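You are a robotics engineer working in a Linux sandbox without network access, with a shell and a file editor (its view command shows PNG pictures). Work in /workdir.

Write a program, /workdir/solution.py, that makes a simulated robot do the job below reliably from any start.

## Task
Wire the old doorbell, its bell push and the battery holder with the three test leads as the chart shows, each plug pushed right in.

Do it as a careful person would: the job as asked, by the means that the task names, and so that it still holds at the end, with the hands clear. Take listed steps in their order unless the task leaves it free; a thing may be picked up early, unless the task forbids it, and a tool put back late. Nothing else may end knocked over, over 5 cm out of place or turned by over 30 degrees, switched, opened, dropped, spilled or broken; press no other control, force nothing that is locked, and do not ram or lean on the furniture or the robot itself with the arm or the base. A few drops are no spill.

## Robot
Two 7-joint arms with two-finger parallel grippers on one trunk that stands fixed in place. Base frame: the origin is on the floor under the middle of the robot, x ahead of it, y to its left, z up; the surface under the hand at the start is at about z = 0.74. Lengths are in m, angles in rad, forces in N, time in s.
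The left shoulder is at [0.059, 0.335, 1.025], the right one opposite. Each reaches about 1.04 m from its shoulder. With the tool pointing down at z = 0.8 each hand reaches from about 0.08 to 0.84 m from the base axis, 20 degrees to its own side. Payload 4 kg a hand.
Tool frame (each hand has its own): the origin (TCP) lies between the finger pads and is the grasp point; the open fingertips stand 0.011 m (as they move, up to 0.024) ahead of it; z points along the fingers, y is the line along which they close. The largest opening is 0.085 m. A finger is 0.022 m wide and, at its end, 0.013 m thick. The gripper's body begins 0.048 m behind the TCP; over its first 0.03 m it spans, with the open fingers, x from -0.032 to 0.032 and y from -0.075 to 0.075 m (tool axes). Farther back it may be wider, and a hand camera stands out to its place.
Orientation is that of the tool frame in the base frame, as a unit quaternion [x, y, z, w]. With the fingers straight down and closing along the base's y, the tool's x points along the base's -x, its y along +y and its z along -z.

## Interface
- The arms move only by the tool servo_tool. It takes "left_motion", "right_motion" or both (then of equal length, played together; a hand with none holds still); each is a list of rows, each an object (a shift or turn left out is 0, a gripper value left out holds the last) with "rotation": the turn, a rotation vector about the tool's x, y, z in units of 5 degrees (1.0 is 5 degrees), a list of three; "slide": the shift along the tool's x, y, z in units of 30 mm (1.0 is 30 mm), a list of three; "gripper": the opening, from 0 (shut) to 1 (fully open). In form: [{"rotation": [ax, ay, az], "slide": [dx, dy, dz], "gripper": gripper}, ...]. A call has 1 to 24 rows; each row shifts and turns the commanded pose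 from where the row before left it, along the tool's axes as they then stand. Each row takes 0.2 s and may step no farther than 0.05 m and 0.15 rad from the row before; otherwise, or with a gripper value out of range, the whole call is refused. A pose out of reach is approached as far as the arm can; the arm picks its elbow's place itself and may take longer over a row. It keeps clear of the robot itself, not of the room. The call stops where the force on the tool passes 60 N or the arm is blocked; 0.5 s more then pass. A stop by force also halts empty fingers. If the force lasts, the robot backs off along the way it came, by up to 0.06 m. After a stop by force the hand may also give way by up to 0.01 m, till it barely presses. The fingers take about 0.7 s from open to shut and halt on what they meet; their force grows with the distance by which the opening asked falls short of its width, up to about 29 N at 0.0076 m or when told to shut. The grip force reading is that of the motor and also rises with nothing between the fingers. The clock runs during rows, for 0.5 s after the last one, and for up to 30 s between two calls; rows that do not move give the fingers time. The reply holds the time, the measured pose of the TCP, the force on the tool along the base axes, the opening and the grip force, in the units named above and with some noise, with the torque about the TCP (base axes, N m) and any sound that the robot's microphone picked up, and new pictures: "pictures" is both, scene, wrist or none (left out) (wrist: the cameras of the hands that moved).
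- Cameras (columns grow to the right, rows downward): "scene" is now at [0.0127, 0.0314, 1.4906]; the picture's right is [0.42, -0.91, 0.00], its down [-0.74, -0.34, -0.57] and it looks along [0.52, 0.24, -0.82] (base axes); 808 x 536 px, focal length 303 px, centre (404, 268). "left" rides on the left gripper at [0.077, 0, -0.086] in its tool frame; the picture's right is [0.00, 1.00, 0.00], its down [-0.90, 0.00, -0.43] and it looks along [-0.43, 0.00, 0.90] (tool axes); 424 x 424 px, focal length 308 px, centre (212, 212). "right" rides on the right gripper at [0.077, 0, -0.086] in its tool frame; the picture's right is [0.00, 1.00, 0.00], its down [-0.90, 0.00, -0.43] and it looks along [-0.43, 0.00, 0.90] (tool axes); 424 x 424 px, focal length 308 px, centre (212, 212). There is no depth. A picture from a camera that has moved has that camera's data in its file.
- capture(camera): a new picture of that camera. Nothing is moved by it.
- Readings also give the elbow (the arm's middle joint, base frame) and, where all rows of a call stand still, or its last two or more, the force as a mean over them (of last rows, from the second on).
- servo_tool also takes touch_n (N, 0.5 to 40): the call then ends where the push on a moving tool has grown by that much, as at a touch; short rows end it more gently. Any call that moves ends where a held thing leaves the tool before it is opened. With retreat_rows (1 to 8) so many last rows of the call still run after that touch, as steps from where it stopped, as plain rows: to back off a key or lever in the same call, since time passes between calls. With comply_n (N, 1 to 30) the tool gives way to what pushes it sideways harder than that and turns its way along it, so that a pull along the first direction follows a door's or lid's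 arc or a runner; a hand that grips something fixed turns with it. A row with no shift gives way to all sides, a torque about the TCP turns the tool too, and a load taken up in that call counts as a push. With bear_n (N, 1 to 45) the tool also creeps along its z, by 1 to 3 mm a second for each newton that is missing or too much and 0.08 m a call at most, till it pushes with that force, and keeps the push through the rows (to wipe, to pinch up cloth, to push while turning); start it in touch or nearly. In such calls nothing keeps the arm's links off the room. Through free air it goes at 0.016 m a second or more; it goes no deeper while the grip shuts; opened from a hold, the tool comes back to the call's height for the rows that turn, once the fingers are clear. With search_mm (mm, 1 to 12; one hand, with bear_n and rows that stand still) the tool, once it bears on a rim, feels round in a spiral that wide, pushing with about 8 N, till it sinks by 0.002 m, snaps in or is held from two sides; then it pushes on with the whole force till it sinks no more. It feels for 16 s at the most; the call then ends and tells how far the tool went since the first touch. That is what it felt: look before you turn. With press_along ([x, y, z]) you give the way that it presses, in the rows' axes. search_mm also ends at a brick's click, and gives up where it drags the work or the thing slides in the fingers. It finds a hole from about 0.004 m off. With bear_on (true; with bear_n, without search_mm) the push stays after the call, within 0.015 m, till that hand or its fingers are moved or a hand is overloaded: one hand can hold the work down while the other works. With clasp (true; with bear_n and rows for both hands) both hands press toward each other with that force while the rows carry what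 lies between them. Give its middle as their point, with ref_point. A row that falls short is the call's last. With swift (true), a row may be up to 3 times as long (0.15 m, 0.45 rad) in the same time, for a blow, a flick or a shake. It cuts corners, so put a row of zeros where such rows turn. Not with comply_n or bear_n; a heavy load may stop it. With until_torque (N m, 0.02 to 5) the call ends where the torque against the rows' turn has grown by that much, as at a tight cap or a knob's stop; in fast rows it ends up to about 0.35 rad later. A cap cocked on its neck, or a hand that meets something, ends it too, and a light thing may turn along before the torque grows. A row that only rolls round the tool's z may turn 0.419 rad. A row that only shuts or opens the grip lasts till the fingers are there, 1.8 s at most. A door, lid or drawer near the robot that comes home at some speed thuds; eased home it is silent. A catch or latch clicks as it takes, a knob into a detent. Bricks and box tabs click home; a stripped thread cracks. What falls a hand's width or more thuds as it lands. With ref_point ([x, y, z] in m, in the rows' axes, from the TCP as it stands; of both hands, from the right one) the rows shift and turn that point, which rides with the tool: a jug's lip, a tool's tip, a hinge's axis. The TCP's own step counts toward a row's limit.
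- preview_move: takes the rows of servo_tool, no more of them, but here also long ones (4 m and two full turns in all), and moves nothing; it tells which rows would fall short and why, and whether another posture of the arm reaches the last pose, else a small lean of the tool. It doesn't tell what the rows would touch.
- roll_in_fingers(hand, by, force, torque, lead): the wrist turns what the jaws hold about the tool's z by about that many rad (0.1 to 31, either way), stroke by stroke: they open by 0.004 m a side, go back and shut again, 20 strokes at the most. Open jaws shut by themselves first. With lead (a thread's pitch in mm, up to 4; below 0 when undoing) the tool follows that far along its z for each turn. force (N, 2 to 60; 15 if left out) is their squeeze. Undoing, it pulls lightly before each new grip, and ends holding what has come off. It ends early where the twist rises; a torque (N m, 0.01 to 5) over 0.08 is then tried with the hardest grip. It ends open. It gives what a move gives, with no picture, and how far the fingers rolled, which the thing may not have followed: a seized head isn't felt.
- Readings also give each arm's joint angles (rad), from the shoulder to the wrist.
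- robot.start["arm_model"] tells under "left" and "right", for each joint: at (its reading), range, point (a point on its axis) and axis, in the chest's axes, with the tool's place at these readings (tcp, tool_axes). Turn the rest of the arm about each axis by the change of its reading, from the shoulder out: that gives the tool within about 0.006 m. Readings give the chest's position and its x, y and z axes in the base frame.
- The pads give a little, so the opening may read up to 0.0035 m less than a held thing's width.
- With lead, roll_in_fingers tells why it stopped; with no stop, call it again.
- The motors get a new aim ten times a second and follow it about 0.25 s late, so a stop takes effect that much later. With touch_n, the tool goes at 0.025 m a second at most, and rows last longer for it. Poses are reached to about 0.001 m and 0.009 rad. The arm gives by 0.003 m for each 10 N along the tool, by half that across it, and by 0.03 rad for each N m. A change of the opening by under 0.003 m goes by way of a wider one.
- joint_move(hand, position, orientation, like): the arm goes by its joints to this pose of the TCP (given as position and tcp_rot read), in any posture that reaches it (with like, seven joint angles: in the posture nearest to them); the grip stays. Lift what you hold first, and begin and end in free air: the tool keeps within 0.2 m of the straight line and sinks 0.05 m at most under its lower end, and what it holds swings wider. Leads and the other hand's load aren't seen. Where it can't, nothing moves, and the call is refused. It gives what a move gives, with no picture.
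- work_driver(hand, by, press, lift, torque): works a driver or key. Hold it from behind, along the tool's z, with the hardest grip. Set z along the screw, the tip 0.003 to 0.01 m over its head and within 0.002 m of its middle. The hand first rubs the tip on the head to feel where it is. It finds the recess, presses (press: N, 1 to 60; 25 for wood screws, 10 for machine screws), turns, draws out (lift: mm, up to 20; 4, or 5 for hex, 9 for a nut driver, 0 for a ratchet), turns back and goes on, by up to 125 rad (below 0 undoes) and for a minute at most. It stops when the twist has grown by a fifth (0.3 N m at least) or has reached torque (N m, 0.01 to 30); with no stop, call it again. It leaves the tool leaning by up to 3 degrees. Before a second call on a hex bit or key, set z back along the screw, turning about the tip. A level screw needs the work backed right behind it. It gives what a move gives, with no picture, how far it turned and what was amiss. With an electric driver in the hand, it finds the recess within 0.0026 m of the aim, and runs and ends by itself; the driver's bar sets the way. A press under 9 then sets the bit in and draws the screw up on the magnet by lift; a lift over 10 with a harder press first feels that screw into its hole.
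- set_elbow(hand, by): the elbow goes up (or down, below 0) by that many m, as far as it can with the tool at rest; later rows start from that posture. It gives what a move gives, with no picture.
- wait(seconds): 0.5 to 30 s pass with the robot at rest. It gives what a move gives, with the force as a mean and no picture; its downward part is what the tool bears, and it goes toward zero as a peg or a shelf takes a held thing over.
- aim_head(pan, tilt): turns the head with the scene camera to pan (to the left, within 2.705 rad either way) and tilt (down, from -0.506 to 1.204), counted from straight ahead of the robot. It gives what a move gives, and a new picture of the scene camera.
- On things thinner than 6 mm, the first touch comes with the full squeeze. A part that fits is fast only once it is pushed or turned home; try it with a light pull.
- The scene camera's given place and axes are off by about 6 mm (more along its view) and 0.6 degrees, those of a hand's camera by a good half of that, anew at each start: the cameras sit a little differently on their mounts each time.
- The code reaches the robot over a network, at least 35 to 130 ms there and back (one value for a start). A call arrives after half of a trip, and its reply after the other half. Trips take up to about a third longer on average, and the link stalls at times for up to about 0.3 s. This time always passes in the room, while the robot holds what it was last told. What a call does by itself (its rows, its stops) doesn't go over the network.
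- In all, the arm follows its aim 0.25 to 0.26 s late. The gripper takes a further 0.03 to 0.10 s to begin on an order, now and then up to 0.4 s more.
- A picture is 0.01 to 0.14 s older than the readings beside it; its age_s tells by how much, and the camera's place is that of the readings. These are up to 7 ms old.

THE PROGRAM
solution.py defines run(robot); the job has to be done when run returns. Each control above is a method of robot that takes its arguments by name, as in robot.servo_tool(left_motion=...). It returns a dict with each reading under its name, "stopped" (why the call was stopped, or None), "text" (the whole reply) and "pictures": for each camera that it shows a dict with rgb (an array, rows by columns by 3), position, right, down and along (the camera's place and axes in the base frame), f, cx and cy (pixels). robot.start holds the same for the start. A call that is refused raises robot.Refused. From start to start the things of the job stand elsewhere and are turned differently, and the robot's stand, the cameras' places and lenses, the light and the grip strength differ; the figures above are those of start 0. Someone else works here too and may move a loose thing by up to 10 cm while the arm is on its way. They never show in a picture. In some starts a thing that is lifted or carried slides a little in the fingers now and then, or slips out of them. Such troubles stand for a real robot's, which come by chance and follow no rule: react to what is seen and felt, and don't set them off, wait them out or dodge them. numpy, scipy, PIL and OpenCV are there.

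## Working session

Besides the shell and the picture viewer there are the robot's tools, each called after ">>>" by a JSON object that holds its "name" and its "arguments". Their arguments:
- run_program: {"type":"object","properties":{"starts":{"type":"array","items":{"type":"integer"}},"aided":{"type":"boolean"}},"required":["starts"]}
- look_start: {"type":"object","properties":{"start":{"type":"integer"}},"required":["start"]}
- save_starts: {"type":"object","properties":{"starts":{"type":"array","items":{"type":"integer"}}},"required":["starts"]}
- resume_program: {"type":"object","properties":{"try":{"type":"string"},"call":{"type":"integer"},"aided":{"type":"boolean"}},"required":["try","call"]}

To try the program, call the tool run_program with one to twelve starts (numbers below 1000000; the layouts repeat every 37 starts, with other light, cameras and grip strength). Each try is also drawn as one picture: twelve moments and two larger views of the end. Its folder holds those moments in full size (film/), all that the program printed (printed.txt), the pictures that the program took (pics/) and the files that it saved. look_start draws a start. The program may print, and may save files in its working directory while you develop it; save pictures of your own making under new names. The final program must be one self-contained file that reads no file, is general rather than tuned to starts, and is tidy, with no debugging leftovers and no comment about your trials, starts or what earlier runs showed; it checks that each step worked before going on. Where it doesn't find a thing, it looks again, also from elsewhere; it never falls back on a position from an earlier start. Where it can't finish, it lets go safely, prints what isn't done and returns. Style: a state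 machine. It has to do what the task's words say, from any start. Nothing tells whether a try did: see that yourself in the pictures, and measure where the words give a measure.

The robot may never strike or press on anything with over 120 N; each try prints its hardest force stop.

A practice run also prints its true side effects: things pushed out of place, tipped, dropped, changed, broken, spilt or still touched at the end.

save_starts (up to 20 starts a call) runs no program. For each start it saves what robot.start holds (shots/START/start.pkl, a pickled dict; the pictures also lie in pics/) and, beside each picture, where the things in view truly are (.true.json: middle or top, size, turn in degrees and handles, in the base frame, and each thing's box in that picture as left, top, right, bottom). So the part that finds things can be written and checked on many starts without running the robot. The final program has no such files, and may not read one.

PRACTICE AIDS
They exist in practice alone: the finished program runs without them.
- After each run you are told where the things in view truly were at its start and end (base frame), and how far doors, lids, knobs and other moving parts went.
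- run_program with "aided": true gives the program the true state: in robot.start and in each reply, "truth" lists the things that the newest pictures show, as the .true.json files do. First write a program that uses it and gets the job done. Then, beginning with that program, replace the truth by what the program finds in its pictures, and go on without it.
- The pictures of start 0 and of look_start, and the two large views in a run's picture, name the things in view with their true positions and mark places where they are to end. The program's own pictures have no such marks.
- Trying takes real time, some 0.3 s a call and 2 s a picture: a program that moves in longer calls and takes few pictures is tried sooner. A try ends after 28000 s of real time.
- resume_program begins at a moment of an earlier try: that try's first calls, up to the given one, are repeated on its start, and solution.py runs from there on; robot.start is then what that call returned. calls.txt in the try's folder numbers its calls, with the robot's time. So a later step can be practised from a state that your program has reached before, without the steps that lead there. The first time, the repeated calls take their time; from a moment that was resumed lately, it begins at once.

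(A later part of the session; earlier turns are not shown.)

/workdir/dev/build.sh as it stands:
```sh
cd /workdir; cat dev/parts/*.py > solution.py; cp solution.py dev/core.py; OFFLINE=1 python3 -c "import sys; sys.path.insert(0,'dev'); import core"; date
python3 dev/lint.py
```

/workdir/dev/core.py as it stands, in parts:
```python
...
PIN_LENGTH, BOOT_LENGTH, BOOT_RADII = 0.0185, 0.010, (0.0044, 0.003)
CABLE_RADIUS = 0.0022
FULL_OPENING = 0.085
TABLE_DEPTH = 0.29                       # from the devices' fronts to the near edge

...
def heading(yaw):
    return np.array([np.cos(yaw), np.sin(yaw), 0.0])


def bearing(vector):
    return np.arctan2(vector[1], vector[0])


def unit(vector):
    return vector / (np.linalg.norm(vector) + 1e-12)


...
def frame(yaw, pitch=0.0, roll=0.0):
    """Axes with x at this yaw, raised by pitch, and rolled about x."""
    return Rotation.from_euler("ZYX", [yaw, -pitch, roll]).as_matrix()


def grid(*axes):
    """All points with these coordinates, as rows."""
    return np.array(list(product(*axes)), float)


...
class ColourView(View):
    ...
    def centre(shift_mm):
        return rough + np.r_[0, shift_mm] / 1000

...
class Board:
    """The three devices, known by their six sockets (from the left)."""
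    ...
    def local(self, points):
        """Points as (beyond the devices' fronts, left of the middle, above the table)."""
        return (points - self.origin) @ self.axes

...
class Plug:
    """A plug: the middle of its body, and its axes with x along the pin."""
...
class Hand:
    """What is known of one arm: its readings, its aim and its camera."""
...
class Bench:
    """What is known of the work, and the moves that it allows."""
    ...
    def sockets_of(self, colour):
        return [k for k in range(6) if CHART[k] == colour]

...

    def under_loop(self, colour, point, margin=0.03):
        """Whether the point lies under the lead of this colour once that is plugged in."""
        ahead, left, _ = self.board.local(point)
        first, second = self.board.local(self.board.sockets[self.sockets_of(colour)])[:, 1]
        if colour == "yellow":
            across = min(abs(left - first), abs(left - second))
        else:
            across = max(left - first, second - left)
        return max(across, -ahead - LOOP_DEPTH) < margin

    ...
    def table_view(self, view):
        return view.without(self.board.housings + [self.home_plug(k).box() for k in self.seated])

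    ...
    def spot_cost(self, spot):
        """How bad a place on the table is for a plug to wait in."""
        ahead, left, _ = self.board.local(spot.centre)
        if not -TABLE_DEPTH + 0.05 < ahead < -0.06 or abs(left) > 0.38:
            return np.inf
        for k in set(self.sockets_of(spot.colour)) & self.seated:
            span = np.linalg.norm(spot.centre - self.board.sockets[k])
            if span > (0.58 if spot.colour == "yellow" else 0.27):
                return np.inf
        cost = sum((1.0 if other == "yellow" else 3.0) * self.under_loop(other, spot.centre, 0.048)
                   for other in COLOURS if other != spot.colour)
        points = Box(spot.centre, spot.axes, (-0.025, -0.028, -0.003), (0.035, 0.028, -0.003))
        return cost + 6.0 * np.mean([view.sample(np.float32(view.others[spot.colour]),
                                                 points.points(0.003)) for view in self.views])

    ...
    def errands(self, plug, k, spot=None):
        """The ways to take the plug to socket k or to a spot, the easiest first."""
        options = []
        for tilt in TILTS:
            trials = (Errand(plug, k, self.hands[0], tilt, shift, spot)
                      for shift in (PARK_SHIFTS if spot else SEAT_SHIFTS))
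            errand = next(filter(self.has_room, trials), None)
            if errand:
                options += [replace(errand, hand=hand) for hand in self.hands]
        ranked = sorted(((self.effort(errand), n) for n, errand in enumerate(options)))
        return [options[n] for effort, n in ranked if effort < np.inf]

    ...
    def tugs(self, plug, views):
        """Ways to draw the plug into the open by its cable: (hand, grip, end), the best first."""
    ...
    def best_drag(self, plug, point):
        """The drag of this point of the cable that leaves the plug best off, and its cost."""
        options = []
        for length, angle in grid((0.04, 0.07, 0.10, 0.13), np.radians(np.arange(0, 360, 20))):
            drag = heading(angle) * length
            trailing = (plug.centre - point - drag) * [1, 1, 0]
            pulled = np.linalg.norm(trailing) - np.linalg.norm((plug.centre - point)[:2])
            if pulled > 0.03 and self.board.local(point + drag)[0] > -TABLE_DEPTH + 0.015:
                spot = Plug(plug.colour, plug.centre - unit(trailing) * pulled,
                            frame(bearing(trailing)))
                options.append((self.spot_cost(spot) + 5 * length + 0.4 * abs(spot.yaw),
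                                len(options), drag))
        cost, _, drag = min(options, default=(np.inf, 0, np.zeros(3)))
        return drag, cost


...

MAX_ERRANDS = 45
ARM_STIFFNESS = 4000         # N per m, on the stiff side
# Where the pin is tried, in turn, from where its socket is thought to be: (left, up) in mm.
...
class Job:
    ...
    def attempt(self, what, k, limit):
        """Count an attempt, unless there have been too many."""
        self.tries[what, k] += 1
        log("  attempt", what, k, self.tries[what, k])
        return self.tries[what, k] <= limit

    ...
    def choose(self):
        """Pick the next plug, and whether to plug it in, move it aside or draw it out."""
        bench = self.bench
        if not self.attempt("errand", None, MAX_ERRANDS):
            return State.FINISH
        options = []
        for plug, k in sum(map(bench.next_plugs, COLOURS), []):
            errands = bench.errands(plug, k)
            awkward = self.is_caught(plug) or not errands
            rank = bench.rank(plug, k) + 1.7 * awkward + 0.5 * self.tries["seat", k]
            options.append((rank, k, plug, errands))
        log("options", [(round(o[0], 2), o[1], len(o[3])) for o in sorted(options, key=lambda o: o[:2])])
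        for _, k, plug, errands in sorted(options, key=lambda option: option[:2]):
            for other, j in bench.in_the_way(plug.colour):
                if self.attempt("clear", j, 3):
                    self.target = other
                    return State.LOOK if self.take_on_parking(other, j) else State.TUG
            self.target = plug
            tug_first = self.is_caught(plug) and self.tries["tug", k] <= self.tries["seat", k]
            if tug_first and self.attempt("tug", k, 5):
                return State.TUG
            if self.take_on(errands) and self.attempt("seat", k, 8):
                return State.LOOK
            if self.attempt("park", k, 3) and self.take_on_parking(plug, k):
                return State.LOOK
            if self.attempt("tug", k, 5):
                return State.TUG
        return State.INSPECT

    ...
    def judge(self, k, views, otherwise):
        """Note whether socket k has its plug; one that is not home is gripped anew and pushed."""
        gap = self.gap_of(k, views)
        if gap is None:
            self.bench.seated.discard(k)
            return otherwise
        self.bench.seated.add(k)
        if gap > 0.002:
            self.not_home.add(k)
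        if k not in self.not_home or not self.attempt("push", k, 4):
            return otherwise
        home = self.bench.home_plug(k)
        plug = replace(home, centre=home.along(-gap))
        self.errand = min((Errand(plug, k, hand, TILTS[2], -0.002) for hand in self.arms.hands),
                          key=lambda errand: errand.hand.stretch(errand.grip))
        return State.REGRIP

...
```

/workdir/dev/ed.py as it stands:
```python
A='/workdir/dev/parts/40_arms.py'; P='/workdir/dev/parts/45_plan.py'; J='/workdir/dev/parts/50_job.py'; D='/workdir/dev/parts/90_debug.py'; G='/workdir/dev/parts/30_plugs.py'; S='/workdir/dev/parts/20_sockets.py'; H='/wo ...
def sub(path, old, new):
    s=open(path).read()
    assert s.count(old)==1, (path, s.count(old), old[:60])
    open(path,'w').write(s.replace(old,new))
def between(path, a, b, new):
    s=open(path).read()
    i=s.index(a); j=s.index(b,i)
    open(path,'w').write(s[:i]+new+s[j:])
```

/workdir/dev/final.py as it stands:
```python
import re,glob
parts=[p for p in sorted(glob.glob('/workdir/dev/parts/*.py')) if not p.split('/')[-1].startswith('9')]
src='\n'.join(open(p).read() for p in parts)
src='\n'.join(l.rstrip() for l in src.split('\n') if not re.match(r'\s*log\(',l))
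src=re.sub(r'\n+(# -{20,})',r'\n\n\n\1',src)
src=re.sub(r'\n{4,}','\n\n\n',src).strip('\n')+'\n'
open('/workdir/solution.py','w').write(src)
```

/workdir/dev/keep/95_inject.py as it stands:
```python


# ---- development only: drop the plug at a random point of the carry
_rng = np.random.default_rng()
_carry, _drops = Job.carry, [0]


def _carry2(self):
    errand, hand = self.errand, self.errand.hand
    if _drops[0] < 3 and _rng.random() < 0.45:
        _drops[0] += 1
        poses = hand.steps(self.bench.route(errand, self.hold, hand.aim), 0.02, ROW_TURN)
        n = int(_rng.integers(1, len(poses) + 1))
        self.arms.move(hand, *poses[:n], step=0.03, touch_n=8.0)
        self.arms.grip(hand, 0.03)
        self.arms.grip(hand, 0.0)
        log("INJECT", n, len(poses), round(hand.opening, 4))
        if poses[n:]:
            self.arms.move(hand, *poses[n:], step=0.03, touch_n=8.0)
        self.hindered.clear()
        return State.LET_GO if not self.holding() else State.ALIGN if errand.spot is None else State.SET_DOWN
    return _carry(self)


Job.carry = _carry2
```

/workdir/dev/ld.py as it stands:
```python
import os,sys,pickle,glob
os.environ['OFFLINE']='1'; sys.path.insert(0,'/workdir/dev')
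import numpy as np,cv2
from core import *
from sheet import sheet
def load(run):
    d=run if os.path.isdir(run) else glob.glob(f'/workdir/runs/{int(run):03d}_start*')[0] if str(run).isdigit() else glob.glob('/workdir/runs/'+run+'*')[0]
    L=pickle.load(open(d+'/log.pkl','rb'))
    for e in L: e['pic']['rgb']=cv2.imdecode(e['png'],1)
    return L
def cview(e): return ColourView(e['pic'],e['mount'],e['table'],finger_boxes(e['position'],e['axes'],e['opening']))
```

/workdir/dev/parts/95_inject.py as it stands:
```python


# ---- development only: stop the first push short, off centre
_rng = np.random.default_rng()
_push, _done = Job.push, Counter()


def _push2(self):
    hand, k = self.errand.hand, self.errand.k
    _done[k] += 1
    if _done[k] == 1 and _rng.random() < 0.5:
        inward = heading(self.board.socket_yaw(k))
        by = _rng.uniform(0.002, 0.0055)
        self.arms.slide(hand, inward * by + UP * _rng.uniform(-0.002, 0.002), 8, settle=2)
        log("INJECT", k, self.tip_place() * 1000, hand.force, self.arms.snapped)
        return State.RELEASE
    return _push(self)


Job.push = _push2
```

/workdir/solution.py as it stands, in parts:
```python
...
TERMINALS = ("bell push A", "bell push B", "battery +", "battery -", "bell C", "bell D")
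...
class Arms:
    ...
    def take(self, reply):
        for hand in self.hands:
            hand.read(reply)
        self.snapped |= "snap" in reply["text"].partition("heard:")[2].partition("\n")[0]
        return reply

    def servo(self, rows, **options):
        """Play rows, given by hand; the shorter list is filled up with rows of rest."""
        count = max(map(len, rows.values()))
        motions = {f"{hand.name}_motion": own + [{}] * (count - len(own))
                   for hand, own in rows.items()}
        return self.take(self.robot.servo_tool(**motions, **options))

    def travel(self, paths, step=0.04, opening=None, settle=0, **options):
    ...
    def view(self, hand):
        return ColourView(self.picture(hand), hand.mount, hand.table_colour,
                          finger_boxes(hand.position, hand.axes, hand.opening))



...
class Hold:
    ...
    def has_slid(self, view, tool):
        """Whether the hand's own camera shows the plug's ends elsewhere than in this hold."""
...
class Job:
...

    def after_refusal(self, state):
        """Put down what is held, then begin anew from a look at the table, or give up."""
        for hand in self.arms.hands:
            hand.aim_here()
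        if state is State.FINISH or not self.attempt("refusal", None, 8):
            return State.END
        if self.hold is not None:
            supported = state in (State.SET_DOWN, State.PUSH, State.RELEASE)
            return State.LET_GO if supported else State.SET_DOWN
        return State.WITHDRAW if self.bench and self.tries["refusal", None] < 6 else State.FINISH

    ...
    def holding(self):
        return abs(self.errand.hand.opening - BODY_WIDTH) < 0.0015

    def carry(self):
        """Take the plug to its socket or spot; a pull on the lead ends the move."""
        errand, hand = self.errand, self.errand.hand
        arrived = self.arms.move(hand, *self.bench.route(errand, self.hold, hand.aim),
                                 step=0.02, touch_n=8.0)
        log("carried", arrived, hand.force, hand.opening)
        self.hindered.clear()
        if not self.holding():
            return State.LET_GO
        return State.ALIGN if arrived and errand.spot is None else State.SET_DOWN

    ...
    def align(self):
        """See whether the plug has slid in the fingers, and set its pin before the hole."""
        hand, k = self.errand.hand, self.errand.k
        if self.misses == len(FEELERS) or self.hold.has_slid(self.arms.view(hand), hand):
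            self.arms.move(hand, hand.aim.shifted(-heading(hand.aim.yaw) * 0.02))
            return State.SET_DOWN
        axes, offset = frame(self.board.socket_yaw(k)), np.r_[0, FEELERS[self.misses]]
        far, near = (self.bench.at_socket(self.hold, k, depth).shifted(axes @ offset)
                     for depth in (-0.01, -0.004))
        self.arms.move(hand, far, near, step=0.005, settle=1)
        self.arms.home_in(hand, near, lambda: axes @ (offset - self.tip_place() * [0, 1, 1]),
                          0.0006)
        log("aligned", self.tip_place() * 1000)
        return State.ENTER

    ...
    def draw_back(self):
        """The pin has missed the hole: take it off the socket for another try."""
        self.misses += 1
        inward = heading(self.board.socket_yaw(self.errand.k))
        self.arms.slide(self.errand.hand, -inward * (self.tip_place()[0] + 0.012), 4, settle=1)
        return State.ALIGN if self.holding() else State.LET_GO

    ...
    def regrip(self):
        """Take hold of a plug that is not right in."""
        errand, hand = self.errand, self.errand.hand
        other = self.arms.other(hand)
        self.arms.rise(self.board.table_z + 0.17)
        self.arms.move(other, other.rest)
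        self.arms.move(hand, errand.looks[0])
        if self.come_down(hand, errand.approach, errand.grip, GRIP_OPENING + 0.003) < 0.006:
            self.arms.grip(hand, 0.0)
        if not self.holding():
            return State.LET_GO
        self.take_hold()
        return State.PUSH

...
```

View /workdir/view/a.png

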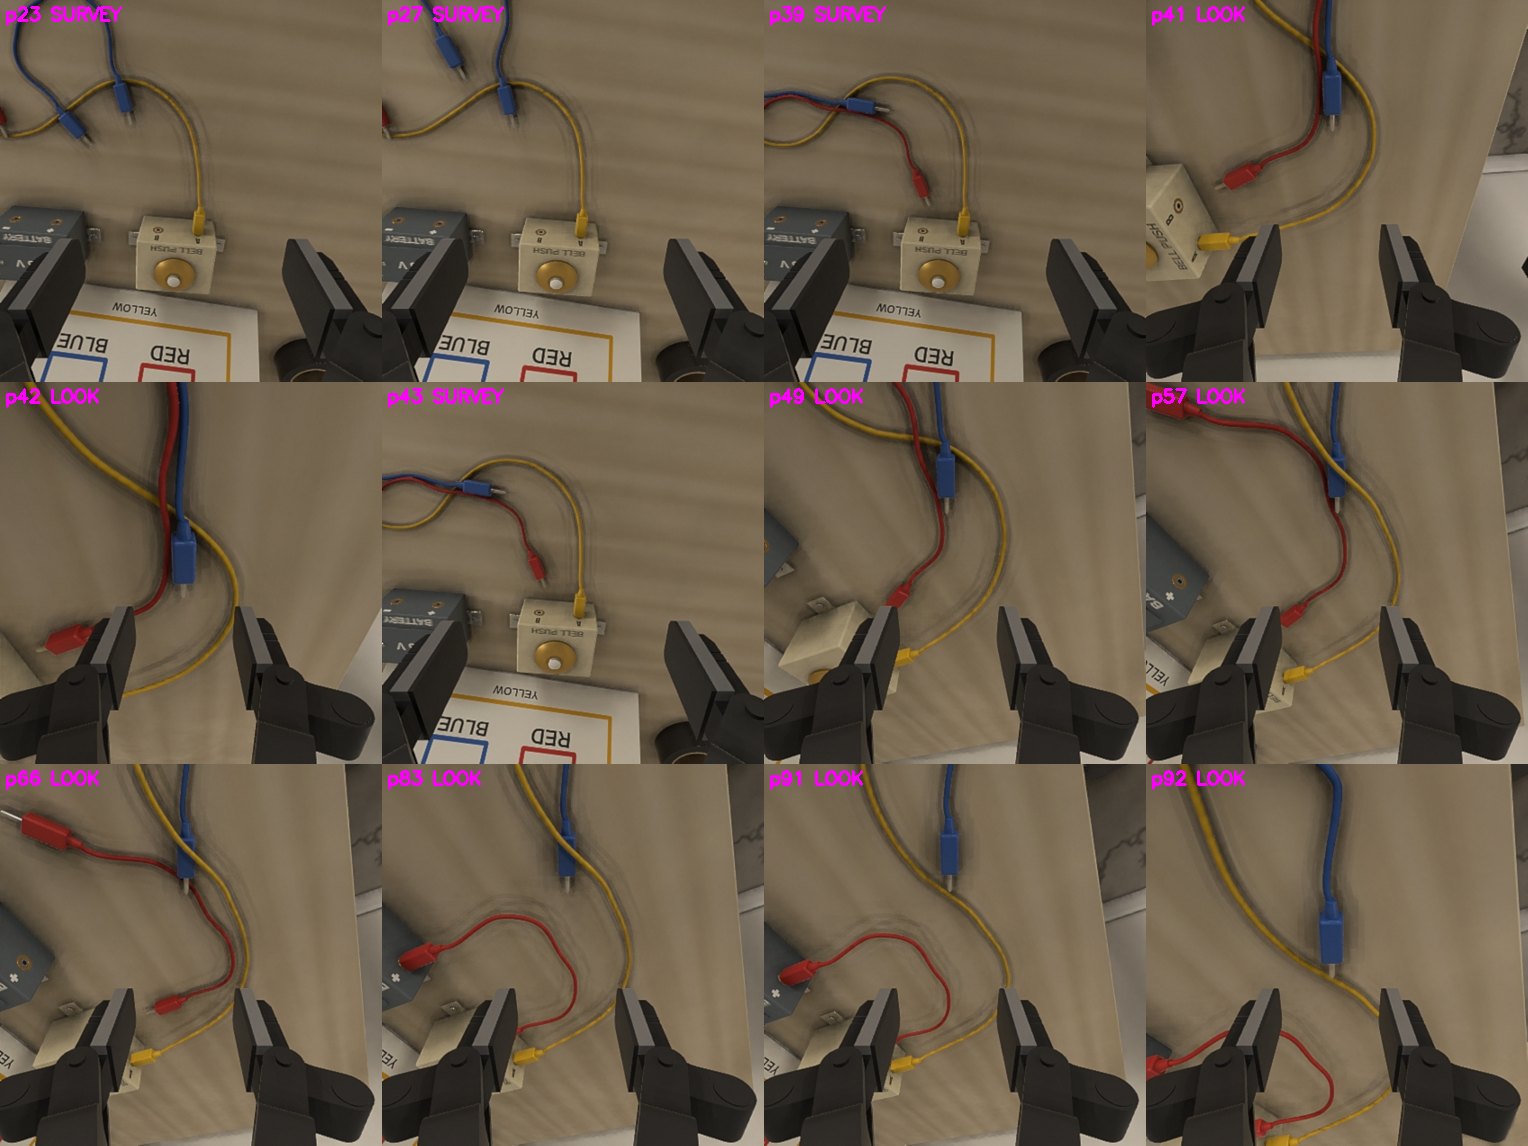

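```bash
cd /workdir/dev && mv parts/95_inject.py keep/95_inject_push.py && cat > tidy4.py <<'EOF'
from ed import *
sub(H, '''CABLE_RADIUS = 0.0022
''', '''CABLE_RADIUS = 0.0022
LEAD_REACH = {"red": 0.33, "blue": 0.33, "yellow": 0.64}    # from a socket to the other plug
''')
sub(P, '''    def under_loop(self''', '''    def slack(self, colour, point):
        """How much of a lead is left over beyond this point, if its other end is plugged in."""
        return min((LEAD_REACH[colour] - np.linalg.norm(point - self.board.sockets[k])
                    for k in self.sockets_of(colour) if k in self.seated), default=np.inf)

    def under_loop(self''')
sub(P, '''        for k in set(self.sockets_of(spot.colour)) & self.seated:
            span = np.linalg.norm(spot.centre - self.board.sockets[k])
            if span > (0.58 if spot.colour == "yellow" else 0.27):
                return np.inf
''', '''        if self.slack(spot.colour, spot.centre) < 0.06:
            return np.inf
''')
between(P, '''        options = []
        for length, angle in grid''', '''        cost, _, drag = min(options''', '''        options, tail = [], np.linalg.norm((plug.centre - point)[:2])
        for length, angle in grid((0.04, 0.07, 0.10, 0.13), np.radians(np.arange(0, 360, 20))):
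            drag = heading(angle) * length
            trailing = (plug.centre - point - drag) * [1, 1, 0]
            pulled = np.linalg.norm(trailing) - tail
            if pulled > 0.03 and self.board.local(point + drag)[0] > -TABLE_DEPTH + 0.015:
                spot = Plug(plug.colour, plug.centre - unit(trailing) * pulled,
                            frame(bearing(trailing)))
                taut = max(tail - self.slack(plug.colour, point + drag), 0)
                options.append((self.spot_cost(spot) + 5 * length + 0.4 * abs(spot.yaw)
                                + 100 * taut, len(options), drag))
''')
sub(J, 'MAX_ERRANDS = 45\n', 'MAX_ERRANDS = 60\nMAX_SEATINGS, MAX_TUGS, MAX_PUSHES = 14, 7, 4        # for each socket\n')
sub(J, 'if tug_first and self.attempt("tug", k, 5)', 'if tug_first and self.attempt("tug", k, MAX_TUGS)')
sub(J, '            if self.attempt("tug", k, 5)', '            if self.attempt("tug", k, MAX_TUGS)')
sub(J, 'self.attempt("seat", k, 8)', 'self.attempt("seat", k, MAX_SEATINGS)')
sub(J, 'self.attempt("push", k, 4)', 'self.attempt("push", k, MAX_PUSHES)')
EOF
python3 tidy4.py && sh build.sh && python3 - <<'EOF'
from ld import *
import pickle,glob
L=load('024_start104')
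st=pickle.load(open(sorted(glob.glob('/workdir/shots/*/start.pkl'))[0],'rb'))
hs=(Hand('left',st),Hand('right',st))
for p in (46,54,88):
    e=L[p-1]; b=Bench(Board(e['sockets']),hs); b.seated=set(e['seated']); b.loose=[Plug(*q) for q in e['loose']]
    V=[b.table_view(cview(L[i-1])) for i in (p-3,p-2,p-1,p)]; b.views=V[:2]
    plug=[q for q in b.loose if q.colour=='blue'][0]
    for hand,grip,end in b.tugs(plug,V)[:2]:
        print(p,plug.centre.round(3),hand.name,grip.position.round(3),end.position.round(3),round(b.slack('blue',end.position)-np.linalg.norm((plug.centre-grip.position)[:2]),3))
EOF
```

```text
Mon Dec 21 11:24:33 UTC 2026
unused: []
unused members: []
46 [0.467 0.098 0.748] right [ 0.467 -0.016  0.765] [ 0.444 -0.144  0.768] 0.042
46 [0.467 0.098 0.748] left [ 0.467 -0.016  0.765] [ 0.444 -0.144  0.768] 0.042
54 [0.46  0.07  0.748] right [ 0.434 -0.004  0.765] [ 0.384 -0.091  0.768] 0.011
54 [0.46  0.07  0.748] left [ 0.434 -0.004  0.765] [ 0.384 -0.091  0.768] 0.011
88 [0.445 0.028 0.748] right [ 0.416 -0.032  0.765] [ 0.381 -0.093  0.768] 0.02
88 [0.445 0.028 0.748] right [ 0.411 -0.043  0.765] [ 0.376 -0.104  0.768] 0.006
```

```bash
cd /workdir/dev && cat > tidy5.py <<'EOF'
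from ed import *
sub(J, '''    def after_refusal(self, state):''', '''    def report(self, trouble):
        print(f"The {self.errand.plug.colour} plug for {TERMINALS[self.errand.k]} {trouble}.")

    def after_refusal(self, state):''')
sub(J, '''        self.hindered.clear()
        if not self.holding():
''', '''        self.hindered.clear()
        if not self.holding():
            self.report("has slipped out of the fingers")
''')
sub(J, '''self.hold.has_slid(self.arms.view(hand), hand):
''', '''self.hold.has_slid(self.arms.view(hand), hand):
            self.report("sits askew in the fingers and is set down to be gripped anew")
''')
sub(J, '''        self.misses += 1
''', '''        self.report("has missed the hole")
        self.misses += 1
''')
sub(J, '''        """Take hold of a plug that is not right in."""
''', '''        """Take hold of a plug that is not right in."""
        self.report("is not home yet and is pushed again")
''')
sub(A, '''        return self.take(self.robot.servo_tool(**motions, **options))
''', '''        reply = self.take(self.robot.servo_tool(**motions, **options))
        if reply["stopped"] and "touch_n" not in options:
            print(f"A move was cut short: {reply['stopped']}")
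        return reply
''')
EOF
python3 tidy5.py && python3 final.py && cd .. && python3 dev/lint.py; awk 'length>100{print FILENAME":"FNR": "length}' solution.py; grep -n " log(\|INJECT\|pickle" solution.py; python3 -B -c "import solution; print('ok')"; cp solution.py dev/keep/final2.py; md5sum solution.py; python3 -c "
print([37*k+l for k,l in zip((131,257,389,521,911,1303,2111,3307,5101,8009,13001,21001),(30,19,17,27,29,7,31,6,18,8,5,35))])
print([37*k+l for k,l in zip((141,267,399,531,921,1313,2121,3317,5111,8019,13011,21011),(21,22,23,24,25,26,28,32,33,34,36,0))])
print([37*k+l for k,l in zip((151,277,409,541,931,1323,2131,3327,5121,8029,13021,21021),(1,2,3,4,9,10,11,12,13,14,15,16))])"; sed -n '/^# -* the job/,$p' solution.py | sed -n '36,80p;285,400p'
```

```text
unused: []
unused members: []
ok
1c3ad348c03098aadd4807909fbd3bb0  solution.py
[4877, 9528, 14410, 19304, 33736, 48218, 78138, 122365, 188755, 296341, 481042, 777072]
[5238, 9901, 14786, 19671, 34102, 48607, 78505, 122761, 189140, 296737, 481443, 777407]
[5588, 10251, 15136, 20021, 34456, 48961, 78858, 123111, 189490, 297087, 481792, 777793]


class Job:
    """The state machine: each state's method does one step, checks it and names the next."""

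    def __init__(self, robot):
        self.arms = Arms(robot)
        self.board = self.bench = None
        self.errand = None           # what a hand is about
        self.target = None           # the plug to be drawn out by its cable
        self.hold = None             # how the plug sits in that hand
        self.misses = 0
        self.tries = Counter()       # by (what, socket)
        self.hindered = []           # plugs that could not be gripped as they lay
        self.not_home = set()        # sockets whose plug has yet to snap home

    def run(self):
        state = State.LIMBER
        while state is not State.END:
            try:
                state = getattr(self, state.name.lower())()
            except self.arms.robot.Refused as refusal:
                print(f"A call was refused in the step {state.name}: {refusal}")
                state = self.after_refusal(state)
        seated = self.bench.seated if self.bench else ()
        missing = [TERMINALS[k] for k in range(6) if k not in seated or k in self.not_home]
        print("No plug right in at: " + ", ".join(missing) if missing
              else "All six plugs are right in.")

    def attempt(self, what, k, limit):
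        """Count an attempt, unless there have been too many."""
        self.tries[what, k] += 1
        return self.tries[what, k] <= limit

    def report(self, trouble):
        print(f"The {self.errand.plug.colour} plug for {TERMINALS[self.errand.k]} {trouble}.")

    def after_refusal(self, state):
        """Put down what is held, then begin anew from a look at the table, or give up."""
        for hand in self.arms.hands:
            hand.aim_here()
        if state is State.FINISH or not self.attempt("refusal", None, 8):
            return State.END
        if self.hold is not None:
            supported = state in (State.SET_DOWN, State.PUSH, State.RELEASE)

    # -- plugging it in

    def tip_place(self):
        """Where the held pin's tip is from its socket: (into it, to the left, up)."""
        tip, k = self.hold.plug(self.errand.hand).along(TIP_AHEAD), self.errand.k
        return (tip - self.board.sockets[k]) @ frame(self.board.socket_yaw(k))

    def align(self):
        """See whether the plug has slid in the fingers, and set its pin before the hole."""
        hand, k = self.errand.hand, self.errand.k
        if self.misses == len(FEELERS) or self.hold.has_slid(self.arms.view(hand), hand):
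            self.report("sits askew in the fingers and is set down to be gripped anew")
            self.arms.move(hand, hand.aim.shifted(-heading(hand.aim.yaw) * 0.02))
            return State.SET_DOWN
        axes, offset = frame(self.board.socket_yaw(k)), np.r_[0, FEELERS[self.misses]]
        far, near = (self.bench.at_socket(self.hold, k, depth).shifted(axes @ offset)
                     for depth in (-0.01, -0.004))
        self.arms.move(hand, far, near, step=0.005, settle=1)
        self.arms.home_in(hand, near, lambda: axes @ (offset - self.tip_place() * [0, 1, 1]),
                          0.0006)
        return State.ENTER

    def enter(self):
        """Feel the pin into the hole."""
        hand, k = self.errand.hand, self.errand.k
        inward = heading(self.board.socket_yaw(k))
        self.arms.slide(hand, inward * (0.012 - self.tip_place()[0]), 14, touch_n=10.0)
        return State.PUSH if self.holding() and self.tip_place()[0] > 0.0035 else State.DRAW_BACK

    def draw_back(self):
        """The pin has missed the hole: take it off the socket for another try."""
        self.report("has missed the hole")
        self.misses += 1
        inward = heading(self.board.socket_yaw(self.errand.k))
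        self.arms.slide(self.errand.hand, -inward * (self.tip_place()[0] + 0.012), 4, settle=1)
        return State.ALIGN if self.holding() else State.LET_GO

    def press(self, distance):
        """Press the plug inward, giving way to what acts on it sideways; gives the push in N."""
        hand, inward = self.errand.hand, heading(self.board.socket_yaw(self.errand.k))
        sideways = hand.force - inward * (hand.force @ inward)
        self.arms.slide(hand, inward * distance + sideways / ARM_STIFFNESS,
                        2 + int(distance / 0.0013), settle=2)
        return -hand.force @ inward

    def push(self):
        """Push on till the plug snaps, and from there up to its stop."""
        to_go = max(PIN_LENGTH + 0.0045 - self.tip_place()[0], 0.004)
        for _ in range(7):
            force = self.press(min(to_go, 0.013))
            if self.arms.snapped or force > 28 or not self.holding():
                break
            to_go = max(to_go - 0.013, 0.0025)
        if self.arms.snapped:
            self.press(0.0015)
        return State.RELEASE if self.tip_place()[0] > 0.009 else State.DRAW_BACK

    def gap_of(self, k, views):
        """How far the plug stands out of socket k in these views; None if there is none."""
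        home = self.bench.home_plug(k)
        plug = fit_along(views, home)
        gap = (home.centre - plug.centre) @ home.axes[:, 0]
        return gap if plug.match > 0.65 else None

    def release(self):
        """Take the push off, let go, and see that the plug sits right in."""
        hand, k = self.errand.hand, self.errand.k
        inward = heading(self.board.socket_yaw(k))
        self.arms.slide(hand, hand.position - hand.aim.position + inward * 0.001, 2, settle=1)
        self.arms.grip(hand, GRIP_OPENING + 0.004)
        self.hold = None
        clear = hand.aim.shifted(-hand.aim.axes[:, 2] * 0.025)
        self.arms.move(hand, clear, clear.shifted(UP * 0.04), step=0.015, settle=2)
        if self.arms.snapped:
            self.not_home.discard(k)
        else:
            self.not_home.add(k)
        return self.judge(k, [self.arms.view(hand)], State.WITHDRAW)

    def judge(self, k, views, otherwise):
        """Note whether socket k has its plug; one that is not home is gripped anew and pushed."""
        gap = self.gap_of(k, views)
        if gap is None:
            self.bench.seated.discard(k)
            return otherwise
        self.bench.seated.add(k)
        if gap > 0.002:
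            self.not_home.add(k)
        if k not in self.not_home or not self.attempt("push", k, MAX_PUSHES):
            return otherwise
        home = self.bench.home_plug(k)
        plug = replace(home, centre=home.along(-gap))
        self.errand = min((Errand(plug, k, hand, TILTS[2], -0.002) for hand in self.arms.hands),
                          key=lambda errand: errand.hand.stretch(errand.grip))
        return State.REGRIP

    def regrip(self):
        """Take hold of a plug that is not right in."""
        self.report("is not home yet and is pushed again")
        errand, hand = self.errand, self.errand.hand
        other = self.arms.other(hand)
        self.arms.rise(self.board.table_z + 0.17)
        self.arms.move(other, other.rest)
        self.arms.move(hand, errand.looks[0])
        if self.come_down(hand, errand.approach, errand.grip, GRIP_OPENING + 0.003) < 0.006:
            self.arms.grip(hand, 0.0)
        if not self.holding():
            return State.LET_GO
        self.take_hold()
        return State.PUSH

    # -- moving a plug to a better place

    def set_down(self):
        """Lower the held plug till it touches the table, clear of the devices."""
```

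>>> {"name": "run_program", "arguments": {"starts": [4877,9528,14410,19304,33736,48218,78138,122365,188755,296341,481042,777072], "aided": false}}

```text
start 4877: the program ran to its end; ended at 344 s after 198 calls; force stops 0; side effects: none; picture: runs/025_start4877/film.png
truly, at the start (base frame, m): red test lead middle [0.421, -0.108, 0.743]; red test plug middle [0.494, -0.024, 0.747], turned -74.0 degrees; red test plug middle [0.527, -0.14, 0.747], turned -74.0 degrees; blue test lead middle [0.392, 0.05, 0.743]; blue test plug middle [0.463, 0.134, 0.747], turned -73.0 degrees; blue test plug middle [0.498, 0.019, 0.747], turned -73.0 degrees; yellow test lead middle [0.47, -0.107, 0.747]; yellow test plug middle [0.544, 0.132, 0.747], turned -87.0 degrees; yellow test plug middle [0.574, -0.352, 0.747], turned -86.0 degrees
truly, at the end (base frame, m): red test lead middle [0.521, 0.115, 0.764]; red test plug middle [0.613, 0.183, 0.776], turned -90.0 degrees; red test plug middle [0.613, 0.047, 0.776], turned -90.0 degrees; blue test lead middle [0.522, -0.073, 0.762]; blue test plug middle [0.612, -0.007, 0.776], turned -90.0 degrees; blue test plug middle [0.612, -0.143, 0.776], turned -90.0 degrees; yellow test lead middle [0.49, 0.013, 0.751]; yellow test plug middle [0.613, 0.237, 0.776], turned -90.0 degrees; yellow test plug middle [0.612, -0.197, 0.776], turned -90.0 degrees
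All six plugs are right in.

start 9528: the program ran to its end; ended at 415 s after 227 calls; force stops 0; side effects: none; picture: runs/025_start9528/film.png
truly, at the start (base frame, m): red test lead middle [0.497, -0.141, 0.743]; red test plug middle [0.601, -0.107, 0.747], turned -105.0 degrees; red test plug middle [0.574, -0.221, 0.747], turned -104.0 degrees; blue test lead middle [0.584, -0.032, 0.743]; blue test plug middle [0.653, 0.058, 0.747], turned -71.0 degrees; blue test plug middle [0.693, -0.055, 0.747], turned -71.0 degrees; yellow test lead middle [0.498, -0.231, 0.742]; yellow test plug middle [0.578, 0.036, 0.747], turned -74.0 degrees; yellow test plug middle [0.684, -0.438, 0.747], turned -77.0 degrees
truly, at the end (base frame, m): red test lead middle [0.624, 0.019, 0.758]; red test plug middle [0.712, 0.083, 0.776], turned -90.0 degrees; red test plug middle [0.712, -0.053, 0.776], turned -91.0 degrees; blue test lead middle [0.619, -0.176, 0.763]; blue test plug middle [0.712, -0.107, 0.776], turned -90.0 degrees; blue test plug middle [0.712, -0.243, 0.776], turned -90.0 degrees; yellow test lead middle [0.559, -0.07, 0.751]; yellow test plug middle [0.713, 0.137, 0.776], turned -90.0 degrees; yellow test plug middle [0.712, -0.297, 0.776], turned -90.0 degrees
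All six plugs are right in.

start 14410: the program ran to its end; ended at 374 s after 208 calls; force stops 0; side effects: none; picture: runs/025_start14410/film.png
truly, at the start (base frame, m): red test lead middle [0.489, -0.053, 0.745]; red test plug middle [0.599, -0.062, 0.747], turned -127.0 degrees; red test plug middle [0.527, -0.158, 0.747], turned -127.0 degrees; blue test lead middle [0.492, 0.025, 0.743]; blue test plug middle [0.532, 0.128, 0.747], turned -54.0 degrees; blue test plug middle [0.602, 0.03, 0.747], turned -54.0 degrees; yellow test lead middle [0.448, 0.037, 0.742]; yellow test plug middle [0.597, 0.27, 0.747], turned -94.0 degrees; yellow test plug middle [0.566, -0.214, 0.747], turned -94.0 degrees
truly, at the end (base frame, m): red test lead middle [0.571, 0.065, 0.765]; red test plug middle [0.662, 0.133, 0.776], turned -90.0 degrees; red test plug middle [0.662, -0.003, 0.776], turned -90.0 degrees; blue test lead middle [0.576, -0.137, 0.763]; blue test plug middle [0.662, -0.057, 0.776], turned -90.0 degrees; blue test plug middle [0.662, -0.193, 0.776], turned -90.0 degrees; yellow test lead middle [0.508, -0.025, 0.751]; yellow test plug middle [0.663, 0.187, 0.776], turned -90.0 degrees; yellow test plug middle [0.662, -0.247, 0.776], turned -90.0 degrees
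All six plugs are right in.

start 19304: the program ran to its end; ended at 390 s after 216 calls; force stops 0; side effects: none; picture: runs/025_start19304/film.png
truly, at the start (base frame, m): red test lead middle [0.429, 0.008, 0.744]; red test plug middle [0.538, -0.005, 0.747], turned -131.0 degrees; red test plug middle [0.463, -0.099, 0.747], turned -130.0 degrees; blue test lead middle [0.465, 0.058, 0.743]; blue test plug middle [0.508, 0.159, 0.747], turned -56.0 degrees; blue test plug middle [0.575, 0.059, 0.747], turned -56.0 degrees; yellow test lead middle [0.381, -0.14, 0.743]; yellow test plug middle [0.501, 0.111, 0.747], turned -87.0 degrees; yellow test plug middle [0.528, -0.375, 0.747], turned -87.0 degrees
truly, at the end (base frame, m): red test lead middle [0.471, 0.065, 0.764]; red test plug middle [0.562, 0.133, 0.776], turned -90.0 degrees; red test plug middle [0.563, -0.003, 0.776], turned -90.0 degrees; blue test lead middle [0.472, -0.124, 0.763]; blue test plug middle [0.562, -0.057, 0.776], turned -90.0 degrees; blue test plug middle [0.562, -0.193, 0.776], turned -90.0 degrees; yellow test lead middle [0.408, -0.034, 0.751]; yellow test plug middle [0.562, 0.187, 0.776], turned -90.0 degrees; yellow test plug middle [0.562, -0.247, 0.776], turned -90.0 degrees
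All six plugs are right in.

start 33736: the program ran to its end; ended at 345 s after 194 calls; force stops 0; side effects: none; picture: runs/025_start33736/film.png
truly, at the start (base frame, m): red test lead middle [0.45, -0.013, 0.743]; red test plug middle [0.56, 0.007, 0.747], turned -112.0 degrees; red test plug middle [0.514, -0.104, 0.747], turned -112.0 degrees; blue test lead middle [0.428, 0.106, 0.744]; blue test plug middle [0.534, 0.166, 0.747], turned -89.0 degrees; blue test plug middle [0.503, 0.018, 0.752], turned -106.0 degrees; yellow test lead middle [0.423, 0.053, 0.742]; yellow test plug middle [0.574, 0.286, 0.747], turned -93.0 degrees; yellow test plug middle [0.549, -0.198, 0.747], turned -93.0 degrees
truly, at the end (base frame, m): red test lead middle [0.521, 0.115, 0.764]; red test plug middle [0.612, 0.183, 0.776], turned -90.0 degrees; red test plug middle [0.612, 0.047, 0.776], turned -90.0 degrees; blue test lead middle [0.522, -0.075, 0.765]; blue test plug middle [0.612, -0.007, 0.776], turned -90.0 degrees; blue test plug middle [0.612, -0.143, 0.776], turned -90.0 degrees; yellow test lead middle [0.458, 0.029, 0.751]; yellow test plug middle [0.613, 0.237, 0.776], turned -90.0 degrees; yellow test plug middle [0.612, -0.197, 0.776], turned -90.0 degrees
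All six plugs are right in.

start 48218: the program ran to its end; ended at 339 s after 187 calls; force stops 0; side effects: none; picture: runs/025_start48218/film.png
truly, at the start (base frame, m): red test lead middle [0.44, 0.15, 0.743]; red test plug middle [0.542, 0.194, 0.747], turned -99.0 degrees; red test plug middle [0.523, 0.075, 0.747], turned -99.0 degrees; blue test lead middle [0.395, 0.218, 0.744]; blue test plug middle [0.502, 0.245, 0.747], turned -109.0 degrees; blue test plug middle [0.463, 0.131, 0.747], turned -109.0 degrees; yellow test lead middle [0.35, 0.065, 0.742]; yellow test plug middle [0.45, 0.323, 0.747], turned -82.0 degrees; yellow test plug middle [0.515, -0.158, 0.747], turned -82.0 degrees; wiring chart middle [0.818, 0.248, 0.873], turned -79.0 degrees
truly, at the end (base frame, m): red test lead middle [0.471, 0.215, 0.764]; red test plug middle [0.562, 0.283, 0.776], turned -90.0 degrees; red test plug middle [0.562, 0.147, 0.776], turned -90.0 degrees; blue test lead middle [0.472, 0.025, 0.764]; blue test plug middle [0.563, 0.093, 0.776], turned -90.0 degrees; blue test plug middle [0.562, -0.043, 0.776], turned -90.0 degrees; yellow test lead middle [0.408, 0.117, 0.751]; yellow test plug middle [0.563, 0.337, 0.776], turned -90.0 degrees; yellow test plug middle [0.562, -0.097, 0.776], turned -90.0 degrees; brown reel insulator middle [0.47, -0.67, 0.754], turned -90.0 degrees; wiring chart middle [0.818, 0.248, 0.873], turned -79.0 degrees
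All six plugs are right in.

start 78138: the program ran to its end; ended at 515 s after 296 calls; force stops 0; side effects: none; picture: runs/025_start78138/film.png
truly, at the start (base frame, m): red test lead middle [0.504, 0.164, 0.743]; red test plug middle [0.614, 0.175, 0.747], turned -117.0 degrees; red test plug middle [0.56, 0.068, 0.747], turned -117.0 degrees; blue test lead middle [0.44, 0.226, 0.744]; blue test plug middle [0.548, 0.256, 0.747], turned -106.0 degrees; blue test plug middle [0.512, 0.148, 0.747], turned -102.0 degrees; yellow test lead middle [0.469, 0.098, 0.743]; yellow test plug middle [0.596, 0.34, 0.747], turned -89.0 degrees; yellow test plug middle [0.61, -0.144, 0.747], turned -88.0 degrees
truly, at the end (base frame, m): red test lead middle [0.571, 0.215, 0.765]; red test plug middle [0.663, 0.283, 0.776], turned -90.0 degrees; red test plug middle [0.663, 0.147, 0.776], turned -90.0 degrees; blue test lead middle [0.574, 0.014, 0.76]; blue test plug middle [0.663, 0.093, 0.776], turned -90.0 degrees; blue test plug middle [0.662, -0.043, 0.776], turned -90.0 degrees; yellow test lead middle [0.53, 0.125, 0.752]; yellow test plug middle [0.662, 0.337, 0.776], turned -90.0 degrees; yellow test plug middle [0.662, -0.097, 0.776], turned -90.0 degrees
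All six plugs are right in.

start 122365: the program ran to its end; ended at 396 s after 235 calls; force stops 0; side effects: none; picture: runs/025_start122365/film.png
truly, at the start (base frame, m): red test lead middle [0.491, 0.043, 0.744]; red test plug middle [0.599, 0.067, 0.747], turned -110.0 degrees; red test plug middle [0.558, -0.046, 0.747], turned -111.0 degrees; blue test lead middle [0.465, 0.167, 0.744]; blue test plug middle [0.556, 0.228, 0.747], turned -89.0 degrees; blue test plug middle [0.56, 0.108, 0.747], turned -90.0 degrees; yellow test lead middle [0.532, 0.0, 0.742]; yellow test plug middle [0.651, 0.25, 0.747], turned -87.0 degrees; yellow test plug middle [0.679, -0.234, 0.747], turned -87.0 degrees
truly, at the end (base frame, m): red test lead middle [0.621, 0.215, 0.765]; red test plug middle [0.713, 0.283, 0.776], turned -90.0 degrees; red test plug middle [0.712, 0.147, 0.776], turned -90.0 degrees; blue test lead middle [0.622, 0.025, 0.765]; blue test plug middle [0.712, 0.093, 0.776], turned -90.0 degrees; blue test plug middle [0.712, -0.043, 0.776], turned -90.0 degrees; yellow test lead middle [0.565, 0.098, 0.75]; yellow test plug middle [0.713, 0.337, 0.776], turned -90.0 degrees; yellow test plug middle [0.712, -0.097, 0.776], turned -90.0 degrees
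All six plugs are right in.

start 188755: the program ran to its end; ended at 478 s after 263 calls; force stops 0; side effects: none; picture: runs/025_start188755/film.png
truly, at the start (base frame, m): red test lead middle [0.467, -0.164, 0.743]; red test plug middle [0.566, -0.116, 0.747], turned -97.0 degrees; red test plug middle [0.552, -0.236, 0.747], turned -97.0 degrees; blue test lead middle [0.48, 0.007, 0.743]; blue test plug middle [0.584, 0.041, 0.747], turned -105.0 degrees; blue test plug middle [0.554, -0.075, 0.747], turned -105.0 degrees; yellow test lead middle [0.378, -0.111, 0.742]; yellow test plug middle [0.476, 0.148, 0.747], turned -82.0 degrees; yellow test plug middle [0.544, -0.333, 0.747], turned -82.0 degrees; wiring chart middle [0.866, -0.063, 0.873], turned -105.0 degrees
truly, at the end (base frame, m): red test lead middle [0.522, 0.016, 0.765]; red test plug middle [0.612, 0.083, 0.776], turned -90.0 degrees; red test plug middle [0.612, -0.053, 0.776], turned -90.0 degrees; blue test lead middle [0.522, -0.176, 0.764]; blue test plug middle [0.612, -0.107, 0.776], turned -90.0 degrees; blue test plug middle [0.612, -0.243, 0.776], turned -90.0 degrees; yellow test lead middle [0.458, -0.098, 0.75]; yellow test plug middle [0.612, 0.137, 0.776], turned -90.0 degrees; yellow test plug middle [0.612, -0.297, 0.776], turned -90.0 degrees
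All six plugs are right in.

start 296341: the program ran to its end; ended at 364 s after 201 calls; force stops 0; side effects: none; picture: runs/025_start296341/film.png
truly, at the start (base frame, m): red test lead middle [0.39, 0.027, 0.743]; red test plug middle [0.497, 0.047, 0.747], turned -113.0 degrees; red test plug middle [0.455, -0.065, 0.747], turned -115.0 degrees; blue test lead middle [0.333, 0.125, 0.745]; blue test plug middle [0.397, 0.216, 0.747], turned -67.0 degrees; blue test plug middle [0.441, 0.104, 0.747], turned -68.0 degrees; yellow test lead middle [0.374, 0.091, 0.743]; yellow test plug middle [0.496, 0.34, 0.747], turned -87.0 degrees; yellow test plug middle [0.521, -0.144, 0.747], turned -89.0 degrees; wiring chart middle [0.818, 0.158, 0.873], turned -97.0 degrees
truly, at the end (base frame, m): red test lead middle [0.472, 0.164, 0.764]; red test plug middle [0.563, 0.233, 0.776], turned -90.0 degrees; red test plug middle [0.562, 0.097, 0.776], turned -90.0 degrees; blue test lead middle [0.472, -0.025, 0.765]; blue test plug middle [0.562, 0.043, 0.776], turned -90.0 degrees; blue test plug middle [0.562, -0.093, 0.776], turned -90.0 degrees; yellow test lead middle [0.411, 0.079, 0.751]; yellow test plug middle [0.563, 0.287, 0.776], turned -90.0 degrees; yellow test plug middle [0.562, -0.147, 0.776], turned -90.0 degrees
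All six plugs are right in.

start 481042: the program ran to its end; ended at 357 s after 197 calls; force stops 0; side effects: none; picture: runs/025_start481042/film.png
truly, at the start (base frame, m): red test lead middle [0.497, 0.018, 0.743]; red test plug middle [0.607, 0.029, 0.747], turned -117.0 degrees; red test plug middle [0.553, -0.078, 0.747], turned -117.0 degrees; blue test lead middle [0.507, 0.172, 0.743]; blue test plug middle [0.613, 0.204, 0.747], turned -106.0 degrees; blue test plug middle [0.58, 0.089, 0.747], turned -106.0 degrees; yellow test lead middle [0.65, 0.151, 0.742]; yellow test plug middle [0.772, 0.379, 0.747], turned -98.0 degrees; yellow test plug middle [0.701, -0.101, 0.747], turned -98.0 degrees
truly, at the end (base frame, m): red test lead middle [0.621, 0.115, 0.764]; red test plug middle [0.713, 0.183, 0.776], turned -90.0 degrees; red test plug middle [0.712, 0.047, 0.776], turned -90.0 degrees; blue test lead middle [0.622, -0.083, 0.762]; blue test plug middle [0.712, -0.007, 0.776], turned -90.0 degrees; blue test plug middle [0.712, -0.143, 0.776], turned -90.0 degrees; yellow test lead middle [0.623, 0.045, 0.749]; yellow test plug middle [0.712, 0.237, 0.776], turned -90.0 degrees; yellow test plug middle [0.712, -0.197, 0.776], turned -90.0 degrees
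All six plugs are right in.

start 777072: the program ran to its end; ended at 331 s after 194 calls; force stops 0; side effects: none; picture: runs/025_start777072/film.png
truly, at the start (base frame, m): red test lead middle [0.443, 0.016, 0.743]; red test plug middle [0.55, 0.045, 0.747], turned -107.0 degrees; red test plug middle [0.514, -0.069, 0.747], turned -107.0 degrees; blue test lead middle [0.383, 0.122, 0.746]; blue test plug middle [0.497, 0.137, 0.747], turned -112.0 degrees; blue test plug middle [0.437, 0.031, 0.748], turned -113.0 degrees; yellow test lead middle [0.415, -0.045, 0.742]; yellow test plug middle [0.484, 0.219, 0.747], turned -78.0 degrees; yellow test plug middle [0.604, -0.25, 0.747], turned -77.0 degrees
truly, at the end (base frame, m): red test lead middle [0.521, 0.115, 0.765]; red test plug middle [0.612, 0.183, 0.776], turned -90.0 degrees; red test plug middle [0.612, 0.047, 0.776], turned -90.0 degrees; blue test lead middle [0.522, -0.075, 0.765]; blue test plug middle [0.613, -0.007, 0.776], turned -90.0 degrees; blue test plug middle [0.612, -0.143, 0.776], turned -90.0 degrees; yellow test lead middle [0.457, 0.019, 0.75]; yellow test plug middle [0.612, 0.237, 0.776], turned -90.0 degrees; yellow test plug middle [0.612, -0.197, 0.776], turned -90.0 degrees
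The yellow plug for bell push A has missed the hole.
The yellow plug for bell push A has missed the hole.
All six plugs are right in.
```

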